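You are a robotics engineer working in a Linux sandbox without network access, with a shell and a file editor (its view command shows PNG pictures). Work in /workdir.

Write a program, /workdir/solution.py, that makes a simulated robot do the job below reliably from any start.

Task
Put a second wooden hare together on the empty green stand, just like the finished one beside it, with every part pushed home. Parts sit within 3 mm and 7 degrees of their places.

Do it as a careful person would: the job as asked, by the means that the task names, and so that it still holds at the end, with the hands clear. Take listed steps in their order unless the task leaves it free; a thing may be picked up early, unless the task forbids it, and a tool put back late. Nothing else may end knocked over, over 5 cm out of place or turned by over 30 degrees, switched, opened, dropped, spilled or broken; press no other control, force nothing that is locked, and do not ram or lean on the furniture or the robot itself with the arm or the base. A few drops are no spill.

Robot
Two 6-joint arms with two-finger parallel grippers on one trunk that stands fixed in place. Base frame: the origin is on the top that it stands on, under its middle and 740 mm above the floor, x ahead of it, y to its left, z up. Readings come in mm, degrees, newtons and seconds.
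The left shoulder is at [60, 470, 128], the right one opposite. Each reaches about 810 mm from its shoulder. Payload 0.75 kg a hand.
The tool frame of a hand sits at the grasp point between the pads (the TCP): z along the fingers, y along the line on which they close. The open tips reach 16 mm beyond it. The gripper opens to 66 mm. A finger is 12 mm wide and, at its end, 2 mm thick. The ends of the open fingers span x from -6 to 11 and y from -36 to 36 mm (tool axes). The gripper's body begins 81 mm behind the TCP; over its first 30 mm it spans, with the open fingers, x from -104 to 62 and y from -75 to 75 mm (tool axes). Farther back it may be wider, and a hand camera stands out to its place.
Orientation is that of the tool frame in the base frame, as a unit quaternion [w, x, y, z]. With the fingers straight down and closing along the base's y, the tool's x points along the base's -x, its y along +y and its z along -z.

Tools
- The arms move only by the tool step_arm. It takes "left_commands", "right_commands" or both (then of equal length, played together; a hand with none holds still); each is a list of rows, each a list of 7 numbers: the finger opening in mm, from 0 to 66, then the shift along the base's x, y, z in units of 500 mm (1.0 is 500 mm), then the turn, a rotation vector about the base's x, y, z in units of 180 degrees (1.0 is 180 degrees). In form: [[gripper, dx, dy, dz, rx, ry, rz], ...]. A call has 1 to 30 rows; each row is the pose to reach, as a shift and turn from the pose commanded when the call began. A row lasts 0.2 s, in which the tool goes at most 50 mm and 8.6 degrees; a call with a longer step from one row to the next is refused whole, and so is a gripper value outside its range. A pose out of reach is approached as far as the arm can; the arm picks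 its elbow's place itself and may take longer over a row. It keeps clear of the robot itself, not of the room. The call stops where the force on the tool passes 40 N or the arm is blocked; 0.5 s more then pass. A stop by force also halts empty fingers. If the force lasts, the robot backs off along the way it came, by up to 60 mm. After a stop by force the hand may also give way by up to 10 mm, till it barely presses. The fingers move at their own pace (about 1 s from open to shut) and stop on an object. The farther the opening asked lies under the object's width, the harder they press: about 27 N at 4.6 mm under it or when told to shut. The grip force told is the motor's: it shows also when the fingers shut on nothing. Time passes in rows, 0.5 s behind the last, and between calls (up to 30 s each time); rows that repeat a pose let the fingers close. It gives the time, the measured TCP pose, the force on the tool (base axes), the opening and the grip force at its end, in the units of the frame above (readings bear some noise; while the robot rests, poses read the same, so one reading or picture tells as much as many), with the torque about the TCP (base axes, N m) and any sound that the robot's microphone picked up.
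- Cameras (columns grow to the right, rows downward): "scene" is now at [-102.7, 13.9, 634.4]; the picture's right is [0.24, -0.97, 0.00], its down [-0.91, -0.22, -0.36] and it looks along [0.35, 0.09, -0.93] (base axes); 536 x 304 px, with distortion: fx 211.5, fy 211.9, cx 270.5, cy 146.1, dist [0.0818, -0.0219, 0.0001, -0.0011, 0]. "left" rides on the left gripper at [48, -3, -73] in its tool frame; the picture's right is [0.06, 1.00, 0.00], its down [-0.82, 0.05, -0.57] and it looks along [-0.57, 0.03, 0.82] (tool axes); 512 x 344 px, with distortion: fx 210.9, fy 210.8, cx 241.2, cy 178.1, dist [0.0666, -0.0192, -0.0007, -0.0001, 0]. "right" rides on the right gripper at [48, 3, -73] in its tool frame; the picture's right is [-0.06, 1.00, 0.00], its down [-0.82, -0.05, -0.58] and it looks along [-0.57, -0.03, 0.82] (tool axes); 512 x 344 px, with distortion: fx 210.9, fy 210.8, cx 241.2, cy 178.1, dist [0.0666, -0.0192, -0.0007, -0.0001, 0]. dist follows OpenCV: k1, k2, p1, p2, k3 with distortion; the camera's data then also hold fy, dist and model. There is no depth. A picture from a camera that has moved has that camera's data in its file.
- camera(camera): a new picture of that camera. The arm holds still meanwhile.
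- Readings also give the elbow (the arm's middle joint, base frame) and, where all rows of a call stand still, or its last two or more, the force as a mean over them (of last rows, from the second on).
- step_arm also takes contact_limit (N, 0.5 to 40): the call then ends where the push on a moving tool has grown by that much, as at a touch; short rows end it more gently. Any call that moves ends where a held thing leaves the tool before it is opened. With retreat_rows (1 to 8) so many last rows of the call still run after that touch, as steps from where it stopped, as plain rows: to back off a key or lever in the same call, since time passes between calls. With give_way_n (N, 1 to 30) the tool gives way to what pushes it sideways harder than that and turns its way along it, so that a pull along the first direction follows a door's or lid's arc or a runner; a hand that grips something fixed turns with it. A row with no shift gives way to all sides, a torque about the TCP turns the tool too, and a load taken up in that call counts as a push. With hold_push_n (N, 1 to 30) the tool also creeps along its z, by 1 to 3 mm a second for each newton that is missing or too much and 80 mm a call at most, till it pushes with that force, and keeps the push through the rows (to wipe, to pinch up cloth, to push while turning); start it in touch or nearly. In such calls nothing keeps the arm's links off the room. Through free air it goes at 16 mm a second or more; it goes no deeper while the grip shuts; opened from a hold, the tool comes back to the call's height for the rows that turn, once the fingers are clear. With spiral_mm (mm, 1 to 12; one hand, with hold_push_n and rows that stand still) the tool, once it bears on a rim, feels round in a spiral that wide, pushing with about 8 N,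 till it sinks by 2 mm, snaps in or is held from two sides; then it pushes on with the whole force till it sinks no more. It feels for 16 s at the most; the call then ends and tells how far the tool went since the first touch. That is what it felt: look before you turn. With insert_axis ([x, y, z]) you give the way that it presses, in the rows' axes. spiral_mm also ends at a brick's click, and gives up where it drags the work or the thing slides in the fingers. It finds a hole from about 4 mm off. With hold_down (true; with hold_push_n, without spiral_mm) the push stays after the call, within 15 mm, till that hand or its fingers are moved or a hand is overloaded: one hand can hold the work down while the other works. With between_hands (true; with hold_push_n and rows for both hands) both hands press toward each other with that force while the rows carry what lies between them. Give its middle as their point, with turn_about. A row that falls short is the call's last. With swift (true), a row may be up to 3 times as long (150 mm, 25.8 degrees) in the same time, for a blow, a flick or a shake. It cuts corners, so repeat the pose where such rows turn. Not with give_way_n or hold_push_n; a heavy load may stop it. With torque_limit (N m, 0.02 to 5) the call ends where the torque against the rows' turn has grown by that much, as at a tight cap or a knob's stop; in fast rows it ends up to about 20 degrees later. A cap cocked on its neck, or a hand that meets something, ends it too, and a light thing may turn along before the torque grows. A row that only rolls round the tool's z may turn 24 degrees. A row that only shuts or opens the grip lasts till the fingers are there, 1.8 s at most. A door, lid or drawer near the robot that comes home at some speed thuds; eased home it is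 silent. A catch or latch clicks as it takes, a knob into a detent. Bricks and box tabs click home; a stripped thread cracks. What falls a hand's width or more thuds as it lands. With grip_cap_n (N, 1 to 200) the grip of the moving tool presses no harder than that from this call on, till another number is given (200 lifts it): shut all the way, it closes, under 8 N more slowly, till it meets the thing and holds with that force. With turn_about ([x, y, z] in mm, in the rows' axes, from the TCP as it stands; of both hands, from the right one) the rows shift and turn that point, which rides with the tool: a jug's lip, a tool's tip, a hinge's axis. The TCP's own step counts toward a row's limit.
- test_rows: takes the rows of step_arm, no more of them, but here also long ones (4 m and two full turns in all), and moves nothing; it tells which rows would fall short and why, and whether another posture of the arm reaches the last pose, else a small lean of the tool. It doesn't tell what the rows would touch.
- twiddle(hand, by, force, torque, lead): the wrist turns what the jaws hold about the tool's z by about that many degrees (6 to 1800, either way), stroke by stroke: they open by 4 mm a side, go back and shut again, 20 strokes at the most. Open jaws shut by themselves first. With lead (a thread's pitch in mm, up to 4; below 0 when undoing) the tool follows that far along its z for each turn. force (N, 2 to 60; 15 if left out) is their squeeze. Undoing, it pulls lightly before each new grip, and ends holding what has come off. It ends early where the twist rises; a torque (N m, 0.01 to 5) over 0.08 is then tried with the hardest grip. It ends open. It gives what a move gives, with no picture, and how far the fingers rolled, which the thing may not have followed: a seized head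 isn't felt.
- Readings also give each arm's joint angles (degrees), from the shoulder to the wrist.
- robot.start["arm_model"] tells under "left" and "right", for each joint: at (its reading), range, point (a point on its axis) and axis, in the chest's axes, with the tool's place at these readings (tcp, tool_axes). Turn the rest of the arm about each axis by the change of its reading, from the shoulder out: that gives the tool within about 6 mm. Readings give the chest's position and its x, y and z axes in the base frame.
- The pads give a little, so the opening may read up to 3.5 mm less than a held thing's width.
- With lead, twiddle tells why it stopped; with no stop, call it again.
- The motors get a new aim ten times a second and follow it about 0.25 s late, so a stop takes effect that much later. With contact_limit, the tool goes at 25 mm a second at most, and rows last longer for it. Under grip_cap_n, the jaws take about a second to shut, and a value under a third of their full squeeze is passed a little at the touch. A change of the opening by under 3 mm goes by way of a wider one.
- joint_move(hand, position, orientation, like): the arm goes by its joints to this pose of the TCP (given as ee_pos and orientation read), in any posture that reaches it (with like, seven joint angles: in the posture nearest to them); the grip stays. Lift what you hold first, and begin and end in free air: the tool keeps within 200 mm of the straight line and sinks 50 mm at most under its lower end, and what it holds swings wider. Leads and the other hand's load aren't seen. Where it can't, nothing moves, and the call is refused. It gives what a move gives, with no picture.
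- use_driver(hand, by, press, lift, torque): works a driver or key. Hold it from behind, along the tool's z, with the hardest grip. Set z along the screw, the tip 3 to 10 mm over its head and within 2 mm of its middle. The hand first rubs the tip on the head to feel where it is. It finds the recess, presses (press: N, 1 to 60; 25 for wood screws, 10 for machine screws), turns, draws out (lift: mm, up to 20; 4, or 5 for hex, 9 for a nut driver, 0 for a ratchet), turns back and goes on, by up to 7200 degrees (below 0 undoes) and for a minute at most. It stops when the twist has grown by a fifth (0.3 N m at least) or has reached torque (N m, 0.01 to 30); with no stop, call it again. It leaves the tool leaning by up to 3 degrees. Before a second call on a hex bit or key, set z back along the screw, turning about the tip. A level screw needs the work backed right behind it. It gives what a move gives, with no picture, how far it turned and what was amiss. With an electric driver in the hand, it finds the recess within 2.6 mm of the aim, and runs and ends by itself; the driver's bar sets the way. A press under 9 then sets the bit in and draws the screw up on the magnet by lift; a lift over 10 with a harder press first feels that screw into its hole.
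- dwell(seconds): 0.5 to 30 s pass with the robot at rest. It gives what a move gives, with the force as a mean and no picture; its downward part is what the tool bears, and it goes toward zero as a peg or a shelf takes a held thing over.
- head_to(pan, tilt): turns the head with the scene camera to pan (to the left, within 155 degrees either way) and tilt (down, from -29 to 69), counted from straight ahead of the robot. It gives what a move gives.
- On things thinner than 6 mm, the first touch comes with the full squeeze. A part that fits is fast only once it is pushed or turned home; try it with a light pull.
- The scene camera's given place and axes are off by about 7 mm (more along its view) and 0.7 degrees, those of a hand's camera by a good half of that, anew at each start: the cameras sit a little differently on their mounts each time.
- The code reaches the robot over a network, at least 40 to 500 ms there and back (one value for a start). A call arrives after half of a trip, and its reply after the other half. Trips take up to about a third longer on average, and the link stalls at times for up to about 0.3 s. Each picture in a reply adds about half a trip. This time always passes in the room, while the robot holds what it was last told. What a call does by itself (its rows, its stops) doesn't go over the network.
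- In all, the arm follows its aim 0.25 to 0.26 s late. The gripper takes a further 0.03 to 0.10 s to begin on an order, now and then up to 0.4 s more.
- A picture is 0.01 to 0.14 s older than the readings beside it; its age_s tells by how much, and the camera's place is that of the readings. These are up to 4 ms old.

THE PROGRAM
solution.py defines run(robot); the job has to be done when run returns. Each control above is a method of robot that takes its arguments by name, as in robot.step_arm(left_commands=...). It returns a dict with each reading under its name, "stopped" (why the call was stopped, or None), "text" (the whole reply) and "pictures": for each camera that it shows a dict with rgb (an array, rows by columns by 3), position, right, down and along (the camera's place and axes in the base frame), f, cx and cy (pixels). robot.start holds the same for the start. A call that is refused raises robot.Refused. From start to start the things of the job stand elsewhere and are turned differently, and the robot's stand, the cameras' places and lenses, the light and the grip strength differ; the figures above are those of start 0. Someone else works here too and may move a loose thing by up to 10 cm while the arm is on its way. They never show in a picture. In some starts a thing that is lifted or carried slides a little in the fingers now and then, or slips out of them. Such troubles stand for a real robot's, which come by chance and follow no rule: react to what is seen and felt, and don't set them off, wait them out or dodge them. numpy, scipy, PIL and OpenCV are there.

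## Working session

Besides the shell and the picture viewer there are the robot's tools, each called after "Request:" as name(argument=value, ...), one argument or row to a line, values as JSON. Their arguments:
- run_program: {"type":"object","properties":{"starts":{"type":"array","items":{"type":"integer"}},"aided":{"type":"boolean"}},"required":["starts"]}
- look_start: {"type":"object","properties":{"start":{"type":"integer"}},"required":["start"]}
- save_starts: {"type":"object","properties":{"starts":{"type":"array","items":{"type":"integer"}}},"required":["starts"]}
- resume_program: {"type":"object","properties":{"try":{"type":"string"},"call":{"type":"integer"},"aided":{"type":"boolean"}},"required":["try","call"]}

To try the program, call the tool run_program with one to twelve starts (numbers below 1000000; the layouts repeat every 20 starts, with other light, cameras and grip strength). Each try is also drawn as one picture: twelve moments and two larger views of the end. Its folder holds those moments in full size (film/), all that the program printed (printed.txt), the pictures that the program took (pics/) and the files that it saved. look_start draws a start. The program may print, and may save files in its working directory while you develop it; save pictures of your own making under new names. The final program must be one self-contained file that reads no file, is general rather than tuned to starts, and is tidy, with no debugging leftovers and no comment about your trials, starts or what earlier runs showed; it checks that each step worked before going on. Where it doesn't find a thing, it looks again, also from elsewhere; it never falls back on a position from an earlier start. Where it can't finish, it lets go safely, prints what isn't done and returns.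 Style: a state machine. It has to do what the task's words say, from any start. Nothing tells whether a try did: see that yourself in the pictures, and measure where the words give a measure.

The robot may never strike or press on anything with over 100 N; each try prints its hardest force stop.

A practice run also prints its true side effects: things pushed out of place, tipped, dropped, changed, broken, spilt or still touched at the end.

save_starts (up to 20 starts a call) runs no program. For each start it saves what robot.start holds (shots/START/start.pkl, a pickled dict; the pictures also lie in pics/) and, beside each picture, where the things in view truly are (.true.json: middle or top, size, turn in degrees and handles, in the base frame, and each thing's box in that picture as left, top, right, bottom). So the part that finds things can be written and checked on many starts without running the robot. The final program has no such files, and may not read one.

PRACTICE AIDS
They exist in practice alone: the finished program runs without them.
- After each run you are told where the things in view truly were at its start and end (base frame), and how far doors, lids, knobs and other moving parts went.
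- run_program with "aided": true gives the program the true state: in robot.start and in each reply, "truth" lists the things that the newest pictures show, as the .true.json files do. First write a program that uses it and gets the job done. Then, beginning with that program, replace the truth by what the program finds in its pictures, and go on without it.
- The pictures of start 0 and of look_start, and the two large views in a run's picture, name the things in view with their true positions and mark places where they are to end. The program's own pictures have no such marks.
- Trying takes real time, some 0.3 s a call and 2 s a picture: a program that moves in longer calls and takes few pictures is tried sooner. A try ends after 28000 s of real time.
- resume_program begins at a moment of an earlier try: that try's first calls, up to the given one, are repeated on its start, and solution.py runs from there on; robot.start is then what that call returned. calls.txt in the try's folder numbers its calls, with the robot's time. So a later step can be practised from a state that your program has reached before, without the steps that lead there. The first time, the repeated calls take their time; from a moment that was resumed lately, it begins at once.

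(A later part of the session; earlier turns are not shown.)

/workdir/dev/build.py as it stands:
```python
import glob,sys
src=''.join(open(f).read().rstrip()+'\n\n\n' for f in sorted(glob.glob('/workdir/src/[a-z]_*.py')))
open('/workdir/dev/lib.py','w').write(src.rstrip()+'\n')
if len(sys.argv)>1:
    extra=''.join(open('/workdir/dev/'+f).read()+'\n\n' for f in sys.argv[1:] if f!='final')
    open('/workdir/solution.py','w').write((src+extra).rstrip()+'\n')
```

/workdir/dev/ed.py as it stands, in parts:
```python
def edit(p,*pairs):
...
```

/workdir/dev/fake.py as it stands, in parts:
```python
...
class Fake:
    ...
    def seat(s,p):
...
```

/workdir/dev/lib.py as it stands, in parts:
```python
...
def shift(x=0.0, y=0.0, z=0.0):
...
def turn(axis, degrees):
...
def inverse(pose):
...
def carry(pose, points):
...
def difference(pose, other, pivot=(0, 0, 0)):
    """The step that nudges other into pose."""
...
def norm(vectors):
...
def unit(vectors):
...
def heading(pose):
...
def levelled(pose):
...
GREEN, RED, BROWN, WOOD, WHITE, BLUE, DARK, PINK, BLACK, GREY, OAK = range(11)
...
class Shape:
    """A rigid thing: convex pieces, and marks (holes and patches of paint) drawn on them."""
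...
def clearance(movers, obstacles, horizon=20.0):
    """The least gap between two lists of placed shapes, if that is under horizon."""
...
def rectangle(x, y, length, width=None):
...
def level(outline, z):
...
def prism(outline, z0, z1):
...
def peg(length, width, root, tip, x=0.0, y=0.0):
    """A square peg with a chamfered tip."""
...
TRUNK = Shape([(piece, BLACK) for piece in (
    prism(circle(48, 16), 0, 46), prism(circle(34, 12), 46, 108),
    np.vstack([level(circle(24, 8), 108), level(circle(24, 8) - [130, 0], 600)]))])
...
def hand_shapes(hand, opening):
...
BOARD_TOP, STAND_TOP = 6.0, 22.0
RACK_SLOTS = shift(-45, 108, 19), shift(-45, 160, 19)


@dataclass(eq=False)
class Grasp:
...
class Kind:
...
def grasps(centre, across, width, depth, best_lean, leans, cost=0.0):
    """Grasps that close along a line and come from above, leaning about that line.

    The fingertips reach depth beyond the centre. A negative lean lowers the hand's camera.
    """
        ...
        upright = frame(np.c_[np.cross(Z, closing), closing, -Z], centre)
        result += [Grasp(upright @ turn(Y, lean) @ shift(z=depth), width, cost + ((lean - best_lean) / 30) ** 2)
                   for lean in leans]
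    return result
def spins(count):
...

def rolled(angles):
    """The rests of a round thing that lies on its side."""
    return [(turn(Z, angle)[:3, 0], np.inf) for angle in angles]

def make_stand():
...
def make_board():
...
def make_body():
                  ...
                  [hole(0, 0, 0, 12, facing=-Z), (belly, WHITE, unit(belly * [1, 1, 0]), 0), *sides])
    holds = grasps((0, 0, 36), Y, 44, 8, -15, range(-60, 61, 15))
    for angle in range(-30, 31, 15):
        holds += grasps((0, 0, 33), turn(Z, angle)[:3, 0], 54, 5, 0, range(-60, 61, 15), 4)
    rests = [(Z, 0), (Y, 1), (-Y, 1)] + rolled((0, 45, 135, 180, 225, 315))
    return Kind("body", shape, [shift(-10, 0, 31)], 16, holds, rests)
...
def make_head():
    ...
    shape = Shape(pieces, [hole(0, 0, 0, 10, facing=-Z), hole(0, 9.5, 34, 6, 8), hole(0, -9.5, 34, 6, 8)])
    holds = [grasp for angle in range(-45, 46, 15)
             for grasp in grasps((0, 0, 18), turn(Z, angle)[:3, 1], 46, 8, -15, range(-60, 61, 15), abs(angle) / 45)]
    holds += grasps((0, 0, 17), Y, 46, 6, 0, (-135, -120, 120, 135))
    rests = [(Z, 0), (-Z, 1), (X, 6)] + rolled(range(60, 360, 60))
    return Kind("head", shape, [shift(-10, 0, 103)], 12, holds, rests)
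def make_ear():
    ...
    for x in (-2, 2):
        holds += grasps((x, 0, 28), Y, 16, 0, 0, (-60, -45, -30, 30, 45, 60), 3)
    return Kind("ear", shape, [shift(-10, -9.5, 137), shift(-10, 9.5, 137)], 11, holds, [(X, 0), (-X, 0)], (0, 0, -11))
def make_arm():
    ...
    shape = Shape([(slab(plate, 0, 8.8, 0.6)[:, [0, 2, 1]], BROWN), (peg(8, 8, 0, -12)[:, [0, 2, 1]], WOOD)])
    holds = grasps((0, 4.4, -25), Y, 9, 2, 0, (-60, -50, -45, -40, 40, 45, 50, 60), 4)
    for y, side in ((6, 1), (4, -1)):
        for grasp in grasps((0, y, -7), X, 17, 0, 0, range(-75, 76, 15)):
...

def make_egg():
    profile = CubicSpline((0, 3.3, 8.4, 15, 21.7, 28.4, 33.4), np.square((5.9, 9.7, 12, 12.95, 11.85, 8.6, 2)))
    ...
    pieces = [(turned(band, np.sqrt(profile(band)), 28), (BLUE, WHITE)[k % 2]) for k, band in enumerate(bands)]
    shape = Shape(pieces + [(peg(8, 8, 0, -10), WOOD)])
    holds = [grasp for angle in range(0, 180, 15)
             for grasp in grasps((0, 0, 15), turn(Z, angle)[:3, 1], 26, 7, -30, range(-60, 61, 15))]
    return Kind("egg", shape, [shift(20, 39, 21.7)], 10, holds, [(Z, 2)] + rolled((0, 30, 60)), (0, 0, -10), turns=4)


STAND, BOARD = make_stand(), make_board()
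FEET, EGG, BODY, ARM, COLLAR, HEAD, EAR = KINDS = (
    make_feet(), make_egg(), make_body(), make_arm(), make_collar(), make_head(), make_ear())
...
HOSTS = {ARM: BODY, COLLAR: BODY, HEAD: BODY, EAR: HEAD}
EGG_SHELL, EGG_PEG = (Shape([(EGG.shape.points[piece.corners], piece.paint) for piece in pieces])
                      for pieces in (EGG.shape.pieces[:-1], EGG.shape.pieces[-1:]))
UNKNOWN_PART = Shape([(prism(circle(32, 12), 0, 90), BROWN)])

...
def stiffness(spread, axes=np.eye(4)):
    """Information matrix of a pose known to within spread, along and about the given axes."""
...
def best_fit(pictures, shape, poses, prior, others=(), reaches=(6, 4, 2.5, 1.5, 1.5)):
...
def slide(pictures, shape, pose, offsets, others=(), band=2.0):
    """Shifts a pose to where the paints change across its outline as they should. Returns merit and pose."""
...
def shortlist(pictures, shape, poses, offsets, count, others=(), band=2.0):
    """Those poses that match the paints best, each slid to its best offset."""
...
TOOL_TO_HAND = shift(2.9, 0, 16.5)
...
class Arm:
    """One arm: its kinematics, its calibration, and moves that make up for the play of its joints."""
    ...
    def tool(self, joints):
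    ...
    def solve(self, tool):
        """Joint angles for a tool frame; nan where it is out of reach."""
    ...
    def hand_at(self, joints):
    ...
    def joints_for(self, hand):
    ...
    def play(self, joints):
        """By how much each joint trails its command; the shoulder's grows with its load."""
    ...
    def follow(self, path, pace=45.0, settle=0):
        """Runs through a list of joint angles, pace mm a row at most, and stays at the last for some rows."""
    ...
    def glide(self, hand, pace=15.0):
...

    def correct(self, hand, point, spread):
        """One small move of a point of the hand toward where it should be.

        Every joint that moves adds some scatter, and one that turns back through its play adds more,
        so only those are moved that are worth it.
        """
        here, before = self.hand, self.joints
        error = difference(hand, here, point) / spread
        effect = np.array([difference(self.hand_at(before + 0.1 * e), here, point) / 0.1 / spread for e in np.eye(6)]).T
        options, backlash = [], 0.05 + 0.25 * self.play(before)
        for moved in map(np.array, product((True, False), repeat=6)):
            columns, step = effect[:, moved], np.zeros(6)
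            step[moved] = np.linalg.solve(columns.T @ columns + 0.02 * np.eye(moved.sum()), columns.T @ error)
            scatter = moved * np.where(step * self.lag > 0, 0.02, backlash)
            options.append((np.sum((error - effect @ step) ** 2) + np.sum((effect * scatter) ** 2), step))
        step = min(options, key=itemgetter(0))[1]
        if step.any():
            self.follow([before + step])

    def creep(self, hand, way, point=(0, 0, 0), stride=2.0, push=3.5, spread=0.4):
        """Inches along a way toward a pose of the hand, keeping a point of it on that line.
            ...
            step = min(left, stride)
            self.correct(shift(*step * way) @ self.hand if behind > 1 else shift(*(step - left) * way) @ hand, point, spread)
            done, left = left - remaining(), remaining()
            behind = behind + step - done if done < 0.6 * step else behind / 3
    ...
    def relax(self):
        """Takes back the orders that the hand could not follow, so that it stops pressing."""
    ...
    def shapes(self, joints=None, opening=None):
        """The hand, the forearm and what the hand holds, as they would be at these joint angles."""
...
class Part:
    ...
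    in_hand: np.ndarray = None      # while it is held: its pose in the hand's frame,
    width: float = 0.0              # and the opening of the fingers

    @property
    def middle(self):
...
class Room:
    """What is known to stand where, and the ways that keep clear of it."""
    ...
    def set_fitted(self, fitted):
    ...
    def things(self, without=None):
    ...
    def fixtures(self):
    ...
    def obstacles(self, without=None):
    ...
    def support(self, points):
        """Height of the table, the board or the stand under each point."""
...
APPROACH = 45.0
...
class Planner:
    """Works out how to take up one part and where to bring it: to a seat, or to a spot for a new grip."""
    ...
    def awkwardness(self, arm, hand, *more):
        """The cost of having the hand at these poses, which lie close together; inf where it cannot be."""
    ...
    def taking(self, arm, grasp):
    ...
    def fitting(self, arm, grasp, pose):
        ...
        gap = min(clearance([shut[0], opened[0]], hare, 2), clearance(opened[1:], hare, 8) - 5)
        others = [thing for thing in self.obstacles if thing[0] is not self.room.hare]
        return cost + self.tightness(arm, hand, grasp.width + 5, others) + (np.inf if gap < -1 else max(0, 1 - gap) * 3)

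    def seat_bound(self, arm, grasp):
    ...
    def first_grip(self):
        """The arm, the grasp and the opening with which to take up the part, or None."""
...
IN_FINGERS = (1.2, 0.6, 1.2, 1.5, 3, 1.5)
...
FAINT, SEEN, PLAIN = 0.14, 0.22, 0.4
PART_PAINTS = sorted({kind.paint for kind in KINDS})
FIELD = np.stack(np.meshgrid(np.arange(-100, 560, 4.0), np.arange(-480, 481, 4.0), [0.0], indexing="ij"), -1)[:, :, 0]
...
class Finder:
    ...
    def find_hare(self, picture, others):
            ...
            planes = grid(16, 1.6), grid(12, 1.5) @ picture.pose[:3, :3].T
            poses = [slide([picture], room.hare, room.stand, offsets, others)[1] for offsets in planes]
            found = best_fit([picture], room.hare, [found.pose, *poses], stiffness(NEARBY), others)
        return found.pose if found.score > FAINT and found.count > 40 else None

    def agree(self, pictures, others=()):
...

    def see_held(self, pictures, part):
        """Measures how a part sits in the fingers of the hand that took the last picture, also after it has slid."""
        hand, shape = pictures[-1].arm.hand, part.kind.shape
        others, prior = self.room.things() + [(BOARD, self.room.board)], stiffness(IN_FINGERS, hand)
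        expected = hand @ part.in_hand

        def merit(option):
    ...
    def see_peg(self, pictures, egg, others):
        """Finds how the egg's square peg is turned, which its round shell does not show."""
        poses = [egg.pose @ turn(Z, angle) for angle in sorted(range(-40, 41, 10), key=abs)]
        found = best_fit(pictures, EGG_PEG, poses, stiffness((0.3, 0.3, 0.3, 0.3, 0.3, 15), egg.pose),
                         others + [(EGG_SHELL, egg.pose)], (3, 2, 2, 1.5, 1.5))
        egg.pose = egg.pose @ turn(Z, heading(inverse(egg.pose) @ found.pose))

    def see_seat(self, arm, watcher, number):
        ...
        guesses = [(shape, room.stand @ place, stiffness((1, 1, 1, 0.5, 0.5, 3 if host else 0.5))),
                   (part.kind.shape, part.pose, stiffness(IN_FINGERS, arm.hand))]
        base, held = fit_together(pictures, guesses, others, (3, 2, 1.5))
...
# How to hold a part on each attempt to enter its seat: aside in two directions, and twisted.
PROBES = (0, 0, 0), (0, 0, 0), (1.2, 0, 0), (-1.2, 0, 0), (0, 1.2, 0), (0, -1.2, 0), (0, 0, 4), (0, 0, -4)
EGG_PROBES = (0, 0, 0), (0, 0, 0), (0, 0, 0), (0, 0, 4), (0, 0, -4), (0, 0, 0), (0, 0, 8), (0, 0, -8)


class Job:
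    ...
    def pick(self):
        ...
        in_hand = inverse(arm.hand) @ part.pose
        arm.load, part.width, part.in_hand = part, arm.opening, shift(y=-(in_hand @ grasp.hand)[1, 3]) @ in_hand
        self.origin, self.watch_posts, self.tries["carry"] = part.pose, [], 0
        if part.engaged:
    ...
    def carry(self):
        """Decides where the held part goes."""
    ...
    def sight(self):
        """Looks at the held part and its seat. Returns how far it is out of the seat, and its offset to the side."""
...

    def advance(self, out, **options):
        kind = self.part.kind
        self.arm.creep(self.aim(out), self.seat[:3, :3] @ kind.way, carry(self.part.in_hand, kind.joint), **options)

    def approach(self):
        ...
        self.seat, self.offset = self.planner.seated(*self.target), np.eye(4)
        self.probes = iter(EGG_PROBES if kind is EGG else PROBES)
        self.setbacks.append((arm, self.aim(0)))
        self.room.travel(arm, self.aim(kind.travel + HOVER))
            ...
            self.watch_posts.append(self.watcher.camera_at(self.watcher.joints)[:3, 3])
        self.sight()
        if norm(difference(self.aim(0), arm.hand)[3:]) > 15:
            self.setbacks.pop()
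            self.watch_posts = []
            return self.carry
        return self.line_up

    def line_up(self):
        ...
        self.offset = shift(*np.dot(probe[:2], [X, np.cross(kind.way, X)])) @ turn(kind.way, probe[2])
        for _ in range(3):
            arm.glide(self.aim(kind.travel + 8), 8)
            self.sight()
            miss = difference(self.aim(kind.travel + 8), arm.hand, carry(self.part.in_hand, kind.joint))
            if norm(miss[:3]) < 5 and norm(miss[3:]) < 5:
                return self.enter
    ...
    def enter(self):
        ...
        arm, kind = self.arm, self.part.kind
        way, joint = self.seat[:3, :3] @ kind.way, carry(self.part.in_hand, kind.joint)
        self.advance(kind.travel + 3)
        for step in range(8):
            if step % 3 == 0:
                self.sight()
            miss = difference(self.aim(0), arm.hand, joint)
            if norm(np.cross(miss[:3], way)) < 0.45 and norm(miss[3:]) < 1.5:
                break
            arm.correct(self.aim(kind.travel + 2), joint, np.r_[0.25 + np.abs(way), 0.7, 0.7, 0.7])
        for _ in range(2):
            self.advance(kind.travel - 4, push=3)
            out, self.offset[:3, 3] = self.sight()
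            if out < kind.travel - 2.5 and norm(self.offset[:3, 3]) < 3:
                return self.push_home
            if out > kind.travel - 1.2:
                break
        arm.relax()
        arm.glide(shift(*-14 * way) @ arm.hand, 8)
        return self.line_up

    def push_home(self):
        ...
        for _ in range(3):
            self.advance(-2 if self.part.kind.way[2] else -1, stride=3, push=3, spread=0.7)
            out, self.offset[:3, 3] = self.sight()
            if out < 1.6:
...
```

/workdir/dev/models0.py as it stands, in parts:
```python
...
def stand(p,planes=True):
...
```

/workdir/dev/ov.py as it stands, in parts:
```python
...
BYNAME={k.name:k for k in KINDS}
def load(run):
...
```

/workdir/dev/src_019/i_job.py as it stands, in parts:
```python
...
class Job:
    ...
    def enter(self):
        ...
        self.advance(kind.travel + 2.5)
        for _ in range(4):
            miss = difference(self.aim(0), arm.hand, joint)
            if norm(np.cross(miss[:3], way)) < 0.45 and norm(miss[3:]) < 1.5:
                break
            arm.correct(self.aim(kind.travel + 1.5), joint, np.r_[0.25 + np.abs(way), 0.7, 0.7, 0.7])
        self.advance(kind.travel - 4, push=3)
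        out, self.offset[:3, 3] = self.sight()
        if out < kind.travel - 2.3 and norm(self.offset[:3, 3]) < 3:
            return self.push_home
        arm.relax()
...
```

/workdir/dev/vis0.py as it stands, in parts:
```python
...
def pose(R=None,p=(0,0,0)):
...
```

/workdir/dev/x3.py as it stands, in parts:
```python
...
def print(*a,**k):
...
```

```bash
cd /workdir/dev; export OMP_NUM_THREADS=1; python build.py; cat > rr.py <<'EOF'
"""room_of(run,call): the room as the program knew it"""
from ov import *
import time
def room_of(run,call,pictures=None):
    D=load(run)
    class R: pass
    r=R(); r.start=dict(D['start']); r.start['pictures']={s:dict(rgb=np.zeros((8,8,3),np.uint8),f=1,cx=1,cy=1,right=T[:3,0],down=T[:3,1],along=T[:3,2],position=T[:3,3]) for s,T in {s:D['pics'][i]['pose'] for i,s in enumerate(('left','right'))}.items()}
    arms=[Arm(r,'left'),Arm(r,'right')]; room=Room(arms)
    for a in arms: a.offsets,a.mount,a.camera_to_hand=D['cal'][a.side]; a.joints=a.rest
    F=[f for f in D['fits'] if f['call']<=call and f['pose'] is not None]
    hare=[f for f in F if f['tag']=='hare']
    room.board,room.model=D['board'],D['model']; room.stand=levelled(hare[-1]['pose']) if hare else D['stand']
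    fitted=hare[-1]['name'] if hare and isinstance(hare[-1]['name'],tuple) else ()
    room.set_fitted([(BYNAME[k],n) for k,n in fitted])
    for f in F:
        if f['tag']=='id' and f['score']>.22 and f['count']>40:
            p=Part(BYNAME[f['name']],f['pose'],np.eye(6))
            room.loose=[q for q in room.loose if norm(q.middle-p.middle)>15 or q.kind is not p.kind]
            if all(norm(q.middle-p.middle)>15 for q in room.loose): room.loose.append(p)
    return D,room
def spots_of(room,part):
    spots=[]; things=room.things(part)+room.fixtures(); holders=carry(room.board,[p.middle for p in BOARD.pieces[1:]])
    for x,y in product((-135,-45,45,135),range(-220,221,40)):
        spot=carry(room.board,[x,y,0]); gap=min(clearance([(UNKNOWN_PART,shift(*spot))],things,60),norm(holders-spot).min()-50)
        if spot[0]<360 and gap>10: spots.append((abs(spot[1])/4-gap,spot))
    return [s for _,s in sorted(spots,key=itemgetter(0))[:6]]
EOF
cat > pl3.py <<'EOF'
from rr import *
for run,call,name,near in [('020_start23',680,'body',(2,-199)),('020_start32',295,'body',(33,-202)),('020_start25',359,'arm',(72,-94)),('020_start26',324,'arm',(104,52)),('020_start28',550,'arm',(63,-20)),('020_start23',680,'arm',(74,-116))]:
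    D,room=room_of(run,call)
    part=min((p for p in room.loose if p.kind.name==name),key=lambda p:norm(p.middle[:2]-near))
    print('==',run,name,part.middle,'axes x',part.pose[:3,0],'y',part.pose[:3,1],'z',part.pose[:3,2],'low',carry(part.pose,part.kind.shape.points)[:,2].min().round(1))
    print('   others',[(p.kind.name,p.middle.round()) for p in room.loose if p is not part and norm(p.middle-part.middle)<150], 'stand',room.stand[:2,3])
    pl=Planner(room,part,spots_of(room,part),[])
    why=Counter()
    for arm,g in pl.holds:
        hand=part.pose@g.hand
        if hand[2,2]>-.4: why['tilt']+=1; continue
        if np.isinf(pl.awkwardness(arm,hand,hand@shift(z=-APPROACH),shift(z=30)@hand)): why['reach '+arm.side]+=1; continue
        op=min(g.width+7,66)
        as_read = hand @ inverse(arm.tool(arm.joints_for(hand)) @ TOOL_TO_HAND)
        floor=clearance(hand_shapes(hand,op),pl.obstacles[:2],2); S=arm.shapes(arm.joints_for(hand),op)[:4]
        print('  ',arm.side[0],g.width,'z',hand[:3,2],'x',hand[:3,0],f'floor {floor:.1f} tips {clearance(S[:1],pl.obstacles[2:],8):.1f} rest',[round(clearance([s],pl.obstacles,14)) for s in S[1:]],f'trunk {clearance(S,[(TRUNK,as_read)],8):.1f} -> {pl.taking(arm,g)[0]:.1f}')
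    print('  ',why, pl.first_grip() is not None)
EOF
python pl3.py
```

```text
== 020_start23 body [   4.88 -198.5    28.71] axes x [ 0.22 -0.16 -0.96] y [ 0.49 -0.84  0.25] z [-0.84 -0.52 -0.1 ] low -1.2
   others [('arm', array([  76., -116.,   20.]))] stand [191.32  25.44]
   Counter({'tilt': 200, 'reach left': 8, 'reach right': 8}) False
== 020_start32 body [  34.86 -200.92   30.23] axes x [ 0.07  0.27 -0.96] y [ 0.12 -0.96 -0.26] z [-0.99 -0.1  -0.1 ] low 0.3
   others [] stand [185.75  72.82]
   l 54 z [ 0.62 -0.55 -0.56] x [-0.79 -0.43 -0.44] floor -0.6 tips 8.0 rest [3, 14, -26] trunk -28.1 -> inf
   l 54 z [ 0.62 -0.55 -0.56] x [0.79 0.43 0.44] floor -0.9 tips 8.0 rest [-1, 9, -22] trunk -24.2 -> inf
   r 54 z [ 0.8  -0.42 -0.43] x [-0.6  -0.56 -0.57] floor -7.7 tips 8.0 rest [-8, 0, 14] trunk 8.0 -> inf
   r 54 z [ 0.62 -0.55 -0.56] x [-0.79 -0.43 -0.44] floor -0.6 tips 8.0 rest [3, 14, 14] trunk 8.0 -> inf
   r 54 z [ 0.62 -0.55 -0.56] x [0.79 0.43 0.44] floor -0.9 tips 8.0 rest [-1, 9, 14] trunk 8.0 -> inf
   Counter({'tilt': 200, 'reach left': 6, 'reach right': 5}) False
== 020_start25 arm [ 73.18 -94.83   9.63] axes x [-0.01  0.03 -1.  ] y [-0.18 -0.98 -0.03] z [-0.98  0.18  0.02] low 1.0
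   others [('collar', array([ 171., -179.,   10.]))] stand [194.21  28.47]
   l 9 z [ 0.48 -0.07 -0.87] x [ 0.86 -0.17  0.49] floor 2.0 tips 8.0 rest [13, -11, -44] trunk -43.0 -> inf
   l 9 z [ 0.62 -0.1  -0.78] x [ 0.76 -0.16  0.63] floor 2.0 tips 8.0 rest [7, -20, -42] trunk -40.2 -> inf
   l 9 z [ 0.75 -0.12 -0.65] x [-0.64  0.14 -0.76] floor 2.0 tips 8.0 rest [4, -21, -36] trunk -36.9 -> inf
   l 9 z [ 0.69 -0.11 -0.72] x [-0.7   0.15 -0.7 ] floor 2.0 tips 8.0 rest [7, -19, -44] trunk -43.3 -> inf
   l 9 z [ 0.62 -0.1  -0.78] x [-0.76  0.16 -0.63] floor 2.0 tips 8.0 rest [11, -14, -42] trunk -42.9 -> inf
   l 9 z [ 0.48 -0.07 -0.87] x [-0.86  0.17 -0.49] floor 2.0 tips 8.0 rest [14, -2, -41] trunk -40.7 -> inf
   r 9 z [ 0.48 -0.07 -0.87] x [ 0.86 -0.17  0.49] floor 2.0 tips 8.0 rest [13, -11, 10] trunk -7.6 -> inf
   r 9 z [ 0.62 -0.1  -0.78] x [ 0.76 -0.16  0.63] floor 2.0 tips 8.0 rest [7, -20, 11] trunk -16.7 -> inf
   r 9 z [ 0.75 -0.12 -0.65] x [-0.64  0.14 -0.76] floor 2.0 tips 8.0 rest [4, -21, 14] trunk -18.5 -> inf
   r 9 z [ 0.69 -0.11 -0.72] x [-0.7   0.15 -0.7 ] floor 2.0 tips 8.0 rest [7, -19, 8] trunk -14.5 -> inf
   r 9 z [ 0.62 -0.1  -0.78] x [-0.76  0.16 -0.63] floor 2.0 tips 8.0 rest [11, -14, 5] trunk -9.4 -> inf
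   r 9 z [ 0.48 -0.07 -0.87] x [-0.86  0.17 -0.49] floor 2.0 tips 8.0 rest [14, -2, 9] trunk 2.6 -> inf
   Counter({'tilt': 56}) False
== 020_start26 arm [106.54  52.59   7.5 ] axes x [-0.02 -0.03 -1.  ] y [-0.01 -1.    0.03] z [-1.    0.01  0.02] low -0.7
   others [('ear', array([201., 131.,  39.])), ('body', array([ 98., 147.,  41.]))] stand [241.12  16.74]
   l 9 z [ 0.48 -0.03 -0.88] x [0.88 0.01 0.48] floor 2.0 tips 8.0 rest [11, -16, -10] trunk -19.7 -> inf
   l 9 z [ 0.63 -0.03 -0.78] x [0.78 0.01 0.63] floor 2.0 tips 8.0 rest [1, -23, -20] trunk -25.7 -> inf
   l 9 z [ 0.75 -0.03 -0.66] x [-0.66 -0.02 -0.75] floor 2.0 tips 8.0 rest [-4, -24, -21] trunk -25.8 -> inf
   l 9 z [ 0.69 -0.03 -0.72] x [-0.72 -0.01 -0.69] floor 2.0 tips 8.0 rest [2, -23, -20] trunk -25.9 -> inf
   l 9 z [ 0.63 -0.03 -0.78] x [-0.78 -0.01 -0.63] floor 2.0 tips 8.0 rest [8, -18, -20] trunk -21.2 -> inf
   l 9 z [ 0.48 -0.03 -0.88] x [-0.88 -0.01 -0.48] floor 2.0 tips 8.0 rest [14, -10, -8] trunk -11.3 -> inf
   r 9 z [ 0.48 -0.03 -0.88] x [0.88 0.01 0.48] floor 2.0 tips 8.0 rest [11, -16, -23] trunk -22.1 -> inf
   r 9 z [ 0.63 -0.03 -0.78] x [0.78 0.01 0.63] floor 2.0 tips 8.0 rest [1, -23, -44] trunk -42.8 -> inf
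   r 9 z [ 0.75 -0.03 -0.66] x [-0.66 -0.02 -0.75] floor 2.0 tips 8.0 rest [-4, -24, -43] trunk -38.6 -> inf
   r 9 z [ 0.69 -0.03 -0.72] x [-0.72 -0.01 -0.69] floor 2.0 tips 8.0 rest [2, -23, -43] trunk -43.8 -> inf
   r 9 z [ 0.63 -0.03 -0.78] x [-0.78 -0.01 -0.63] floor 2.0 tips 8.0 rest [8, -18, -44] trunk -39.0 -> inf
   r 9 z [ 0.48 -0.03 -0.88] x [-0.88 -0.01 -0.48] floor 2.0 tips 8.0 rest [14, -10, -16] trunk -8.7 -> inf
   Counter({'tilt': 56}) False
== 020_start28 arm [ 58.72 -18.71   8.39] axes x [0.03 0.01 1.  ] y [-0.18  0.98 -0.  ] z [-0.98 -0.18  0.03] low -0.1
   others [] stand [186.62  16.93]
   l 9 z [ 0.73  0.13 -0.67] x [-0.66 -0.12 -0.74] floor 2.0 tips -19.9 rest [-28, -27, -21] trunk -28.6 -> inf
   l 9 z [ 0.67  0.12 -0.73] x [-0.72 -0.13 -0.68] floor 2.0 tips -16.3 rest [-25, -30, -33] trunk -40.9 -> inf
   l 9 z [ 0.61  0.11 -0.79] x [-0.77 -0.15 -0.62] floor 2.0 tips -13.4 rest [-24, -34, -44] trunk -42.4 -> inf
   l 9 z [ 0.46  0.08 -0.88] x [-0.87 -0.16 -0.47] floor 2.0 tips -8.9 rest [-30, -37, -42] trunk -42.4 -> inf
   l 9 z [ 0.46  0.08 -0.88] x [0.87 0.16 0.47] floor 2.0 tips -12.7 rest [-28, -39, -38] trunk -39.0 -> inf
   l 9 z [ 0.61  0.11 -0.79] x [0.77 0.15 0.62] floor 2.0 tips -18.6 rest [-28, -30, -36] trunk -39.6 -> inf
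   r 9 z [ 0.73  0.13 -0.67] x [-0.66 -0.12 -0.74] floor 2.0 tips -19.9 rest [-28, -27, 9] trunk -29.5 -> inf
   r 9 z [ 0.67  0.12 -0.73] x [-0.72 -0.13 -0.68] floor 2.0 tips -16.3 rest [-25, -30, -6] trunk -31.6 -> inf
   r 9 z [ 0.61  0.11 -0.79] x [-0.77 -0.15 -0.62] floor 2.0 tips -13.4 rest [-24, -34, -21] trunk -32.9 -> inf
   r 9 z [ 0.46  0.08 -0.88] x [-0.87 -0.16 -0.47] floor 2.0 tips -8.9 rest [-30, -37, -32] trunk -39.1 -> inf
   r 9 z [ 0.46  0.08 -0.88] x [0.87 0.16 0.47] floor 2.0 tips -12.7 rest [-28, -39, -32] trunk -37.4 -> inf
   r 9 z [ 0.61  0.11 -0.79] x [0.77 0.15 0.62] floor 2.0 tips -18.6 rest [-28, -30, -15] trunk -29.9 -> inf
   Counter({'tilt': 56}) False
== 020_start23 arm [  75.7  -116.46   19.73] axes x [ 0.44 -0.9   0.  ] y [0.9  0.44 0.  ] z [-0.  0.  1.] low -0.2
   others [('collar', array([ 199., -101.,    9.])), ('body', array([   5., -199.,   29.]))] stand [191.32  25.44]
   l 9 z [ 0.38 -0.78 -0.5 ] x [-0.22  0.45 -0.87] floor -5.8 tips 8.0 rest [-3, -40, -21] trunk -38.9 -> inf
   l 9 z [ 0.34 -0.69 -0.64] x [-0.28  0.58 -0.77] floor 0.5 tips 8.0 rest [2, -38, -26] trunk -39.9 -> inf
   l 9 z [ 0.28 -0.58 -0.76] x [ 0.34 -0.69  0.64] floor 0.9 tips 8.0 rest [8, -33, -29] trunk -39.4 -> inf
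   l 9 z [ 0.31 -0.64 -0.71] x [ 0.31 -0.63  0.71] floor 0.7 tips 8.0 rest [2, -38, -29] trunk -40.0 -> inf
   l 9 z [ 0.34 -0.69 -0.64] x [ 0.28 -0.58  0.77] floor -8.5 tips 8.0 rest [-2, -40, -25] trunk -39.7 -> inf
   l 9 z [ 0.38 -0.78 -0.5 ] x [ 0.22 -0.45  0.87] floor -24.8 tips 8.0 rest [-7, -39, -18] trunk -39.2 -> inf
   l 17 z [-0.78 -0.38 -0.5 ] x [ 0.45  0.22 -0.87] floor 2.0 tips 8.0 rest [14, 3, 14] trunk 8.0 -> inf
   l 17 z [-0.63 -0.31 -0.71] x [ 0.64  0.31 -0.71] floor 2.0 tips 8.0 rest [14, 14, 14] trunk 8.0 -> 0.0
   l 17 z [-0.45 -0.22 -0.87] x [ 0.78  0.38 -0.5 ] floor 2.0 tips 8.0 rest [14, 14, 14] trunk 8.0 -> 0.0
   l 17 z [-0.23 -0.11 -0.97] x [ 0.87  0.42 -0.26] floor 2.0 tips 8.0 rest [14, 14, 14] trunk 8.0 -> 0.0
   l 17 z [-0.23 -0.11 -0.97] x [-0.87 -0.42  0.26] floor 2.0 tips 8.0 rest [14, 14, 14] trunk 8.0 -> 0.0
   l 17 z [-0.45 -0.22 -0.87] x [-0.78 -0.38  0.5 ] floor 2.0 tips 8.0 rest [14, 14, 14] trunk 8.0 -> 0.0
   l 17 z [-0.63 -0.31 -0.71] x [-0.64 -0.31  0.71] floor 2.0 tips 8.0 rest [14, 2, 14] trunk 8.0 -> inf
   l 17 z [-0.78 -0.38 -0.5 ] x [-0.45 -0.22  0.87] floor -14.8 tips 8.0 rest [14, -20, 14] trunk 8.0 -> inf
   r 9 z [ 0.34 -0.69 -0.64] x [-0.28  0.58 -0.77] floor 0.5 tips 8.0 rest [2, -38, -40] trunk -38.0 -> inf
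   r 9 z [-0.28  0.58 -0.77] x [-0.34  0.69  0.64] floor 0.9 tips 8.0 rest [14, 1, 14] trunk 8.0 -> inf
   r 9 z [-0.31  0.63 -0.71] x [-0.31  0.64  0.71] floor -2.8 tips 8.0 rest [14, -3, 14] trunk 8.0 -> inf
   r 9 z [-0.34  0.69 -0.64] x [-0.28  0.58  0.76] floor -8.0 tips 8.0 rest [10, -8, 14] trunk 8.0 -> inf
   r 9 z [-0.38  0.78 -0.5 ] x [-0.22  0.45  0.87] floor -24.6 tips 8.0 rest [-1, -25, 14] trunk 8.0 -> inf
   r 9 z [-0.38  0.78 -0.5 ] x [ 0.22 -0.45 -0.87] floor -7.7 tips 8.0 rest [6, -8, 14] trunk 8.0 -> inf
   r 9 z [-0.34  0.69 -0.64] x [ 0.28 -0.58 -0.76] floor 0.5 tips 8.0 rest [14, 4, 14] trunk 8.0 -> 8.3
   r 9 z [ 0.28 -0.58 -0.76] x [ 0.34 -0.69  0.64] floor 0.9 tips 8.0 rest [8, -33, -33] trunk -35.0 -> inf
   r 9 z [ 0.31 -0.64 -0.71] x [ 0.31 -0.63  0.71] floor 0.7 tips 8.0 rest [2, -38, -38] trunk -39.8 -> inf
   r 9 z [ 0.34 -0.69 -0.64] x [ 0.28 -0.58  0.77] floor -8.5 tips 8.0 rest [-2, -40, -43] trunk -43.2 -> inf
   r 17 z [-0.78 -0.38 -0.5 ] x [ 0.45  0.22 -0.87] floor 2.0 tips 8.0 rest [14, 3, 14] trunk 8.0 -> inf
   r 17 z [-0.63 -0.31 -0.71] x [ 0.64  0.31 -0.71] floor 2.0 tips 8.0 rest [14, 14, 14] trunk 8.0 -> 0.0
   r 17 z [-0.45 -0.22 -0.87] x [ 0.78  0.38 -0.5 ] floor 2.0 tips 8.0 rest [14, 14, 14] trunk 8.0 -> 0.0
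   r 17 z [-0.23 -0.11 -0.97] x [ 0.87  0.42 -0.26] floor 2.0 tips 8.0 rest [14, 14, 14] trunk 8.0 -> 0.0
   r 17 z [ 0. -0. -1.] x [0.9  0.44 0.  ] floor 2.0 tips 8.0 rest [14, 14, 14] trunk 8.0 -> 0.0
   r 17 z [ 0. -0. -1.] x [-0.9  -0.44 -0.  ] floor 2.0 tips 8.0 rest [14, 14, 14] trunk 8.0 -> 0.0
   r 17 z [-0.23 -0.11 -0.97] x [-0.87 -0.42  0.26] floor 2.0 tips 8.0 rest [14, 14, 14] trunk 8.0 -> 0.0
   r 17 z [-0.45 -0.22 -0.87] x [-0.78 -0.38  0.5 ] floor 2.0 tips 8.0 rest [14, 14, 14] trunk 8.0 -> 0.0
   r 17 z [-0.63 -0.31 -0.71] x [-0.64 -0.31  0.71] floor 2.0 tips 8.0 rest [14, 2, 14] trunk 8.0 -> inf
   r 17 z [-0.78 -0.38 -0.5 ] x [-0.45 -0.22  0.87] floor -14.8 tips 8.0 rest [14, -20, 14] trunk 8.0 -> inf
   r 17 z [ 0.23  0.11 -0.97] x [0.87 0.43 0.26] floor 2.0 tips 8.0 rest [14, 14, 14] trunk 8.0 -> 0.0
   r 17 z [ 0.45  0.22 -0.87] x [0.78 0.38 0.5 ] floor 2.0 tips 8.0 rest [13, 14, 14] trunk 8.0 -> 0.5
   r 17 z [ 0.64  0.31 -0.71] x [0.63 0.31 0.71] floor 2.0 tips 8.0 rest [-4, 6, 14] trunk 8.0 -> inf
   r 17 z [ 0.64  0.31 -0.71] x [-0.63 -0.31 -0.71] floor 2.0 tips 8.0 rest [4, -4, 14] trunk 8.0 -> inf
   r 17 z [ 0.45  0.22 -0.87] x [-0.78 -0.38 -0.5 ] floor 2.0 tips 8.0 rest [14, 6, 14] trunk 8.0 -> 4.2
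   r 17 z [ 0.23  0.11 -0.97] x [-0.87 -0.43 -0.26] floor 2.0 tips 8.0 rest [14, 14, 14] trunk 8.0 -> 0.0
   Counter({'reach left': 16, 'tilt': 8, 'reach right': 4}) True
```

```bash
cd /workdir/dev; cat eg3.py eg4.py
```

```text
from ov import *
import lib
def cases():
    for f in sorted(glob.glob('/workdir/runs/0[12]*/dump.pkl')):
        run=f.split('/')[3]
        if run<'019' or run>'021': continue
        D=pickle.load(open(f,'rb')); F=D.get('fits',[]); n=0
        for a,b in zip(F,F[1:]):
            if a['tag']=='base' and b['tag']=='held' and b['name']=='egg':
                T={t['name']:t for i in b['pics'] for t in D['pics'][i]['truth'] or []}
                out=(inverse(a['pose'])@b['pose'])[2,3]-21.7
                if 'peg egg' not in T or 'hare stand' not in T or out<11.3 or T['peg egg']['tilt']>5: continue
                n+=1
                if n>(16 if '28' in run else 6): break
                yield run,[D['pics'][i] for i in b['pics']],a,b,T['peg egg']['yaw']-T['hare stand']['yaw'],D['board']
C=list(cases()); pickle.dump(C,open('eg3.pkl','wb')); print(len(C))
from ov import *
C=pickle.load(open('eg3.pkl','rb')); P=[[picture(d) for d in c[1]] for c in C]
def make(w,L,ch,crease):
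    pts=np.vstack([prism(rectangle(0,0,w),0,-L+ch),level(rectangle(0,0,w-2*ch),-L)])
    marks=[(carry(s,[[w/2,w/2,0],[w/2,w/2,-L+ch],[w/2-1e-3,w/2,-L+ch]]),OAK,s[:3,:3]@unit(X+Y),0) for s in spins(4)] if crease==1 else []
    if crease==2: marks=[(carry(s,[[w/2,w/2,0],[w/2,w/2,-L+ch],[w/2,-w/2,-L+ch],[w/2,-w/2,0]]),OAK,s[:3,0],0) for s in spins(4)]
    return Shape([(pts,WOOD)],marks)
def test(tag,shape,prior=(.3,.3,.3,.3,.3,15),reaches=(3,2,2,1.5,1.5),show=False):
    E=[];S=[]
    for (run,_,a,b,true,board),pics in zip(C,P):
        others=[(shape_of(a['name']),a['pose']),(BOARD,board),(EGG_SHELL,b['pose'])]
        r=best_fit(pics,shape,[b['pose']@turn(Z,k+5) for k in range(-45,45,15)],stiffness(prior,b['pose']),others,reaches)
        E.append((heading(inverse(a['pose'])@r.pose)-true+45)%90-45); S.append(evidence(r))
        if show: print(run[2:],f'{E[-1]:.1f} {r.score:.2f}/{r.count} sd {np.linalg.inv(r.information)[5,5]**.5:.1f}',end=' | ')
    E=np.array(E); print(tag,'bias',np.median(E).round(1),'abs',np.percentile(np.abs(E),[50,75,90,97]),'evidence',np.mean(S).round(1),flush=True)
if __name__=='__main__':
  if sys.argv[1]=='0':
    test('old',EGG_PEG); test('ch.5',make(8,10,.5,0)); test('ch.2 9.6',make(8,9.6,.2,0)); test('w7.7',make(7.7,10,.5,0))
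  else:
    test('crease1',make(8,10,.5,1)); test('crease2',make(8,10,.5,2)); test('w8.3',make(8.3,10,.5,0))
```

```bash
cd /workdir/dev; cat > /tmp/e1.py <<'EOF'
from ed import edit
edit('c_parts.py',
'''RACK_SLOTS = shift(-45, 108, 19), shift(-45, 160, 19)
''','''RACK_SLOTS = shift(-45, 108, 19), shift(-45, 160, 19)
ANY_LEAN = range(-135, 136, 15)
''',
'''        result += [Grasp(upright @ turn(Y, lean) @ shift(z=depth), width, cost + ((lean - best_lean) / 30) ** 2)
                   for lean in leans]''',
'''        result += [Grasp(upright @ turn(Y, lean) @ shift(z=depth), width, cost + min(((lean - best_lean) / 30) ** 2, 8))
                   for lean in leans]''',
'''def rolled(angles):
    """The rests of a round thing that lies on its side."""
    return [(turn(Z, angle)[:3, 0], np.inf) for angle in angles]''',
'''def rolled(angles, cost=np.inf):
    """The rests of a round thing that lies on its side."""
    return [(turn(Z, angle)[:3, 0], cost) for angle in angles]''',
'''    holds = grasps((0, 0, 36), Y, 44, 8, -15, range(-60, 61, 15))
    for angle in range(-30, 31, 15):
        holds += grasps((0, 0, 33), turn(Z, angle)[:3, 0], 54, 5, 0, range(-60, 61, 15), 4)
    rests = [(Z, 0), (Y, 1), (-Y, 1)] + rolled((0, 45, 135, 180, 225, 315))''',
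'''    holds = grasps((0, 0, 36), Y, 44, 8, -15, ANY_LEAN)
    for angle in range(-30, 31, 15):
        holds += grasps((0, 0, 33), turn(Z, angle)[:3, 0], 54, 5, 0, ANY_LEAN, 4)
    rests = [(Z, 0), (Y, 1), (-Y, 1), (-X, 3)] + rolled((0, 45, 135, 225, 315))''',
'''    holds = [grasp for angle in range(-45, 46, 15)
             for grasp in grasps((0, 0, 18), turn(Z, angle)[:3, 1], 46, 8, -15, range(-60, 61, 15), abs(angle) / 45)]
    holds += grasps((0, 0, 17), Y, 46, 6, 0, (-135, -120, 120, 135))
''','''    holds = [grasp for angle in range(-45, 46, 15)
             for grasp in grasps((0, 0, 18), turn(Z, angle)[:3, 1], 46, 8, -15, ANY_LEAN, abs(angle) / 45)]
    holds += [grasp for angle in (-30, 0, 30) for grasp in grasps((1, 0, 18), turn(Z, angle)[:3, 0], 48, 6, 0, ANY_LEAN, 8)]
''',
'''        holds += grasps((x, 0, 28), Y, 16, 0, 0, (-60, -45, -30, 30, 45, 60), 3)''',
'''        holds += grasps((x, 0, 28), Y, 16, 0, 0, [lean for lean in ANY_LEAN if abs(lean) > 15], 3)''',
'''    holds = grasps((0, 4.4, -25), Y, 9, 2, 0, (-60, -50, -45, -40, 40, 45, 50, 60), 4)
''','''    leans = [side * lean for side in (1, -1) for lean in (40, 45, 50, *range(60, 151, 15))]
    holds = grasps((0, 4.4, -25), Y, 9, 2, 0, leans, 4)
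''',
'''    shape = Shape(pieces + [(peg(8, 8, 0, -10), WOOD)])
    holds = [grasp for angle in range(0, 180, 15)
             for grasp in grasps((0, 0, 15), turn(Z, angle)[:3, 1], 26, 7, -30, range(-60, 61, 15))]
    return Kind("egg", shape, [shift(20, 39, 21.7)], 10, holds, [(Z, 2)] + rolled((0, 30, 60)), (0, 0, -10), turns=4)
''','''    shape = Shape(pieces + [(EGG_PEG.points[EGG_PEG.pieces[0].corners], WOOD)])
    holds = [grasp for angle in range(0, 180, 15)
             for grasp in grasps((0, 0, 15), turn(Z, angle)[:3, 1], 26, 7, -30, (-120, -90, *range(-60, 61, 15), 90, 120))]
    rests = [(Z, 2)] + rolled((0,), 10) + rolled((30, 60))
    return Kind("egg", shape, [shift(20, 39, 21.7)], 10, holds, rests, (0, 0, -10), turns=4)
''',
'''def make_egg():''','''def make_egg_peg():
    """The egg's peg, with the creases between its faces as marks."""
    crease = [[4, 4, 0], [4, 4, -9.5], [3.999, 4, -9.5]]
    return Shape([(np.vstack([prism(rectangle(0, 0, 8), 0, -9.5), level(rectangle(0, 0, 7), -10)]), WOOD)],
                 [(carry(spin, crease), OAK, spin[:3, :3] @ unit(X + Y), 0) for spin in spins(4)])


def make_egg():''',
'''STAND, BOARD = make_stand(), make_board()''','''STAND, BOARD, EGG_PEG = make_stand(), make_board(), make_egg_peg()''',
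'''EGG_SHELL, EGG_PEG = (Shape([(EGG.shape.points[piece.corners], piece.paint) for piece in pieces])
                      for pieces in (EGG.shape.pieces[:-1], EGG.shape.pieces[-1:]))
''','''EGG_SHELL = Shape([(EGG.shape.points[piece.corners], piece.paint) for piece in EGG.shape.pieces[:-1]])
''')
edit('e_arm.py',
'''    def correct(self, hand, point, spread):
        """One small move of a point of the hand toward where it should be.

        Every joint that moves adds some scatter, and one that turns back through its play adds more,
        so only those are moved that are worth it.
        """
        here, before = self.hand, self.joints
        error = difference(hand, here, point) / spread
        effect = np.array([difference(self.hand_at(before + 0.1 * e), here, point) / 0.1 / spread for e in np.eye(6)]).T
        options, backlash = [], 0.05 + 0.25 * self.play(before)
''','''    def effect(self, point):
        """How a degree of each joint shifts a point of the hand and turns the hand."""
        return np.array([difference(self.hand_at(self.joints + 0.1 * e), self.hand, point) / 0.1 for e in np.eye(6)]).T

    def correction(self, miss, point, spread):
        """The joint step that best makes up for a small miss of a point of the hand.

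        Every joint that moves adds some scatter, and one that turns back through its play adds more,
        so only those are moved that are worth it.
        """
        error, effect = miss / spread, self.effect(point) / spread[:, None]
        options, backlash = [], 0.05 + 0.25 * self.play(self.joints)
''',
'''np.where(step * self.lag > 0, 0.02, backlash)''','''np.where(step * self.lag > 0, 0.035, backlash)''',
'''        step = min(options, key=itemgetter(0))[1]
        if step.any():
            self.follow([before + step])
''','''        return min(options, key=itemgetter(0))[1]

    def stroke(self, way, point):
        """The joint step that takes a point of the hand 1 mm along a way: of the shoulder alone, if that will do."""
        effect = self.effect(point)
        if abs(unit(effect[:3, 1]) @ way) > 0.93:
            return np.eye(6)[1] / (effect[:3, 1] @ way)
        return np.linalg.solve(effect, np.r_[way, 0, 0, 0])

    def thread(self, hand, way, point, depth, push):
        """Feeds a point of the hand to a depth through a mouth, at which it is when the hand has this pose.

        The stroke waits near the mouth, and on its rim, while the other joints take aim.
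        """
        def remaining():
            return difference(hand, self.hand, point)[:3] @ way

        spread = np.r_[0.25 + 0.9 * np.abs(way), 1.5 - 0.8 * np.abs(way)]
        behind, left, patience = self.strain @ way, remaining(), 8
        for _ in range(30):
            stroke, held_up = self.stroke(way, point), behind > 1.5 and -1.5 < left < 1.5
            miss = difference(hand, self.hand_at(self.joints + max(left, 0) * stroke), point)
            miss[:3] -= (miss[:3] @ way) * way
            aim = self.correction(miss, point, spread) * (np.abs(miss / spread).max() > 1.6 and (left > 0.3 or held_up))
            if aim.any() and left < 4 and patience > 0:
                step, patience = 0, patience - (3 if held_up else 1)
            elif left < 0.8 - depth or behind > (push if self.force @ way < -3.5 else push + 4):
                break
            else:
                step, aim = 1.5 if left < 5 else 2.2, aim * (left >= 4)
            self.follow([self.joints + aim + step * stroke])
            done, left = left - remaining(), remaining()
            behind = behind / 3 if done > max(0.6 * step, 0.8) else behind + (step - done) * (step > 0)
        self.strain = behind * way
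''',
'''            self.correct(shift(*step * way) @ self.hand if behind > 1 else shift(*(step - left) * way) @ hand, point, spread)
''','''            goal = shift(*step * way) @ self.hand if behind > 1 else shift(*(step - left) * way) @ hand
            self.follow([self.joints + self.correction(difference(goal, self.hand, point), point, spread)])
''')
edit('f_room.py',
'''    width: float = 0.0              # and the opening of the fingers
''','''    width: float = 0.0              # the opening of the fingers,
    twists: np.ndarray = 0.0        # and for the egg, the votes for each twist of its peg
''')
edit('g_planner.py',
'''        others = [thing for thing in self.obstacles if thing[0] is not self.room.hare]
        return''','''        others = [thing for thing in self.obstacles if thing[0] is not self.room.hare]
        cost += max(0, 65 - arm.joints_for(hand)[2]) / 10
        return''')
edit('h_finder.py',
'''PART_PAINTS =''','''TWISTS = np.arange(-45, 45, 0.5)
PART_PAINTS =''',
'''            poses = [slide([picture], room.hare, room.stand, offsets, others)[1] for offsets in planes]
''','''            poses = [slide([picture], room.hare, room.stand, offsets, others)[1] for offsets in planes]
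            poses += shortlist([picture], room.hare, [room.stand @ turn(Z, angle) for angle in (-21, -14, -7, 7, 14, 21)],
                               planes[0], 1, others)
''',
'''        others, prior = self.room.things() + [(BOARD, self.room.board)], stiffness(IN_FINGERS, hand)
        expected = hand @ part.in_hand
''','''        others, prior = self.room.things() + [(BOARD, self.room.board)], self.firmness(part, hand)
        expected = hand @ part.in_hand
''',
'''    def see_held(self, pictures, part):''','''    def firmness(self, part, hand):
        """Information matrix of a held part's pose. The egg's twist is left to the sight of its peg."""
        untwisted = stiffness((99, 99, 99, 99, 99, 0.1), hand @ part.in_hand)
        return stiffness(IN_FINGERS, hand) + untwisted * (part.kind is EGG)

    def see_held(self, pictures, part):''',
'''        poses = [egg.pose @ turn(Z, angle) for angle in sorted(range(-40, 41, 10), key=abs)]
        found = best_fit(pictures, EGG_PEG, poses, stiffness((0.3, 0.3, 0.3, 0.3, 0.3, 15), egg.pose),
                         others + [(EGG_SHELL, egg.pose)], (3, 2, 2, 1.5, 1.5))
        egg.pose = egg.pose @ turn(Z, heading(inverse(egg.pose) @ found.pose))
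''','''        tip = carry(egg.pose, EGG.joint)
        if tip[2] < self.room.support(tip) + 1:
            return
        found = best_fit(pictures, EGG_PEG, [egg.pose @ turn(Z, angle) for angle in range(-45, 45, 15)],
                         stiffness((0.3, 0.3, 0.3, 0.3, 0.3, 15), egg.pose), others + [(EGG_SHELL, egg.pose)], (3, 2, 2, 1.5, 1.5))
        apart = (TWISTS - heading(inverse(egg.pose) @ found.pose) + 45) % 90 - 45
        votes = 0.75 * egg.twists + (0.01 + found.score * found.count) * np.exp(-0.5 * (apart / 4) ** 2)
        egg.pose, egg.twists = egg.pose @ turn(Z, TWISTS[votes.argmax()]), np.roll(votes, len(votes) // 2 - votes.argmax())
''',
'''(part.kind.shape, part.pose, stiffness(IN_FINGERS, arm.hand))]''','''(part.kind.shape, part.pose, self.firmness(part, arm.hand))]''')
edit('i_job.py',
'''PROBES = (0, 0, 0), (0, 0, 0), (1.2, 0, 0), (-1.2, 0, 0), (0, 1.2, 0), (0, -1.2, 0), (0, 0, 4), (0, 0, -4)
EGG_PROBES = (0, 0, 0), (0, 0, 0), (0, 0, 0), (0, 0, 4), (0, 0, -4), (0, 0, 0), (0, 0, 8), (0, 0, -8)
''','''PROBES = (0, 0, 0), (0, 0, 0), (0, 0, 3.5), (0, 0, -3.5), (0.8, 0, 0), (-0.8, 0, 0), (0, 0.8, 0), (0, -0.8, 0)
''',
'''        arm.load, part.width, part.in_hand = part, arm.opening, shift(y=-(in_hand @ grasp.hand)[1, 3]) @ in_hand
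''','''        part.in_hand = shift(y=-(in_hand @ grasp.hand)[1, 3]) @ in_hand
        arm.load, part.width, part.twists = part, arm.opening, 0.0
''',
'''    def advance(self, out, **options):
        kind = self.part.kind
        self.arm.creep(self.aim(out), self.seat[:3, :3] @ kind.way, carry(self.part.in_hand, kind.joint), **options)
''','''    def course(self, out):
        """That pose, the way into the seat, and the point of the hand that enters first."""
        kind = self.part.kind
        return self.aim(out), self.seat[:3, :3] @ kind.way, carry(self.part.in_hand, kind.joint)
''',
'''        self.probes = iter(EGG_PROBES if kind is EGG else PROBES)
''','''        self.probes = iter(PROBES)
''',
'''        self.sight()
        if norm(difference(self.aim(0), arm.hand)[3:]) > 15:
            self.setbacks.pop()
            self.watch_posts = []
            return self.carry
        return self.line_up
''','''        self.sight()
        return self.line_up
''',
'''        for _ in range(3):
            arm.glide(self.aim(kind.travel + 8), 8)
            self.sight()
            miss = difference(self.aim(kind.travel + 8), arm.hand, carry(self.part.in_hand, kind.joint))
''','''        for _ in range(4):
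            if norm(difference(self.aim(0), arm.hand)[3:]) > 14:
                self.setbacks.pop()
                self.watch_posts = []
                return self.carry
            arm.glide(self.aim(kind.travel + 9), 8)
            self.sight()
            miss = difference(self.aim(kind.travel + 9), arm.hand, carry(self.part.in_hand, kind.joint))
''',
'''        way, joint = self.seat[:3, :3] @ kind.way, carry(self.part.in_hand, kind.joint)
        self.advance(kind.travel + 3)
        for step in range(8):
            if step % 3 == 0:
                self.sight()
            miss = difference(self.aim(0), arm.hand, joint)
            if norm(np.cross(miss[:3], way)) < 0.45 and norm(miss[3:]) < 1.5:
                break
            arm.correct(self.aim(kind.travel + 2), joint, np.r_[0.25 + np.abs(way), 0.7, 0.7, 0.7])
        for _ in range(2):
            self.advance(kind.travel - 4, push=3)
            out, self.offset[:3, 3] = self.sight()
            if out < kind.travel - 2.5 and norm(self.offset[:3, 3]) < 3:
                return self.push_home
            if out > kind.travel - 1.2:
                break
        arm.relax()
        arm.glide(shift(*-14 * way) @ arm.hand, 8)
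''','''        for depth, push in ((-3, 3), (4.5, 3), (4.5, 4.5)):
            arm.thread(*self.course(kind.travel), depth, push)
            out, aside = self.sight()
            if out < kind.travel - 2.5 and norm(aside) < 3:
                self.offset[:3, 3] = aside
                return self.push_home
        arm.relax()
        arm.glide(shift(*-14 * self.course(0)[1]) @ arm.hand, 8)
''',
'''            self.advance(-2 if self.part.kind.way[2] else -1, stride=3, push=3, spread=0.7)
''','''            self.arm.creep(*self.course(-2 if self.part.kind.way[2] else -1), stride=3, push=3, spread=0.7)
''')
EOF
python /tmp/e1.py 2>&1 | tail -3 || true; cp /tmp/e1.py e_tmp.py; python e_tmp.py; python build.py; export OMP_NUM_THREADS=1; time python -c "
from lib import *
print([(k.name,len(k.grasps)) for k in KINDS])"
```

```text
  File "/tmp/e1.py", line 1, in <module>
    from ed import edit
ModuleNotFoundError: No module named 'ed'
[('feet', 168), ('egg', 312), ('body', 188), ('arm', 58), ('collar', 110), ('head', 380), ('ear', 100)]
real	0m2.697s
user	0m1.708s
sys	0m0.139s
```

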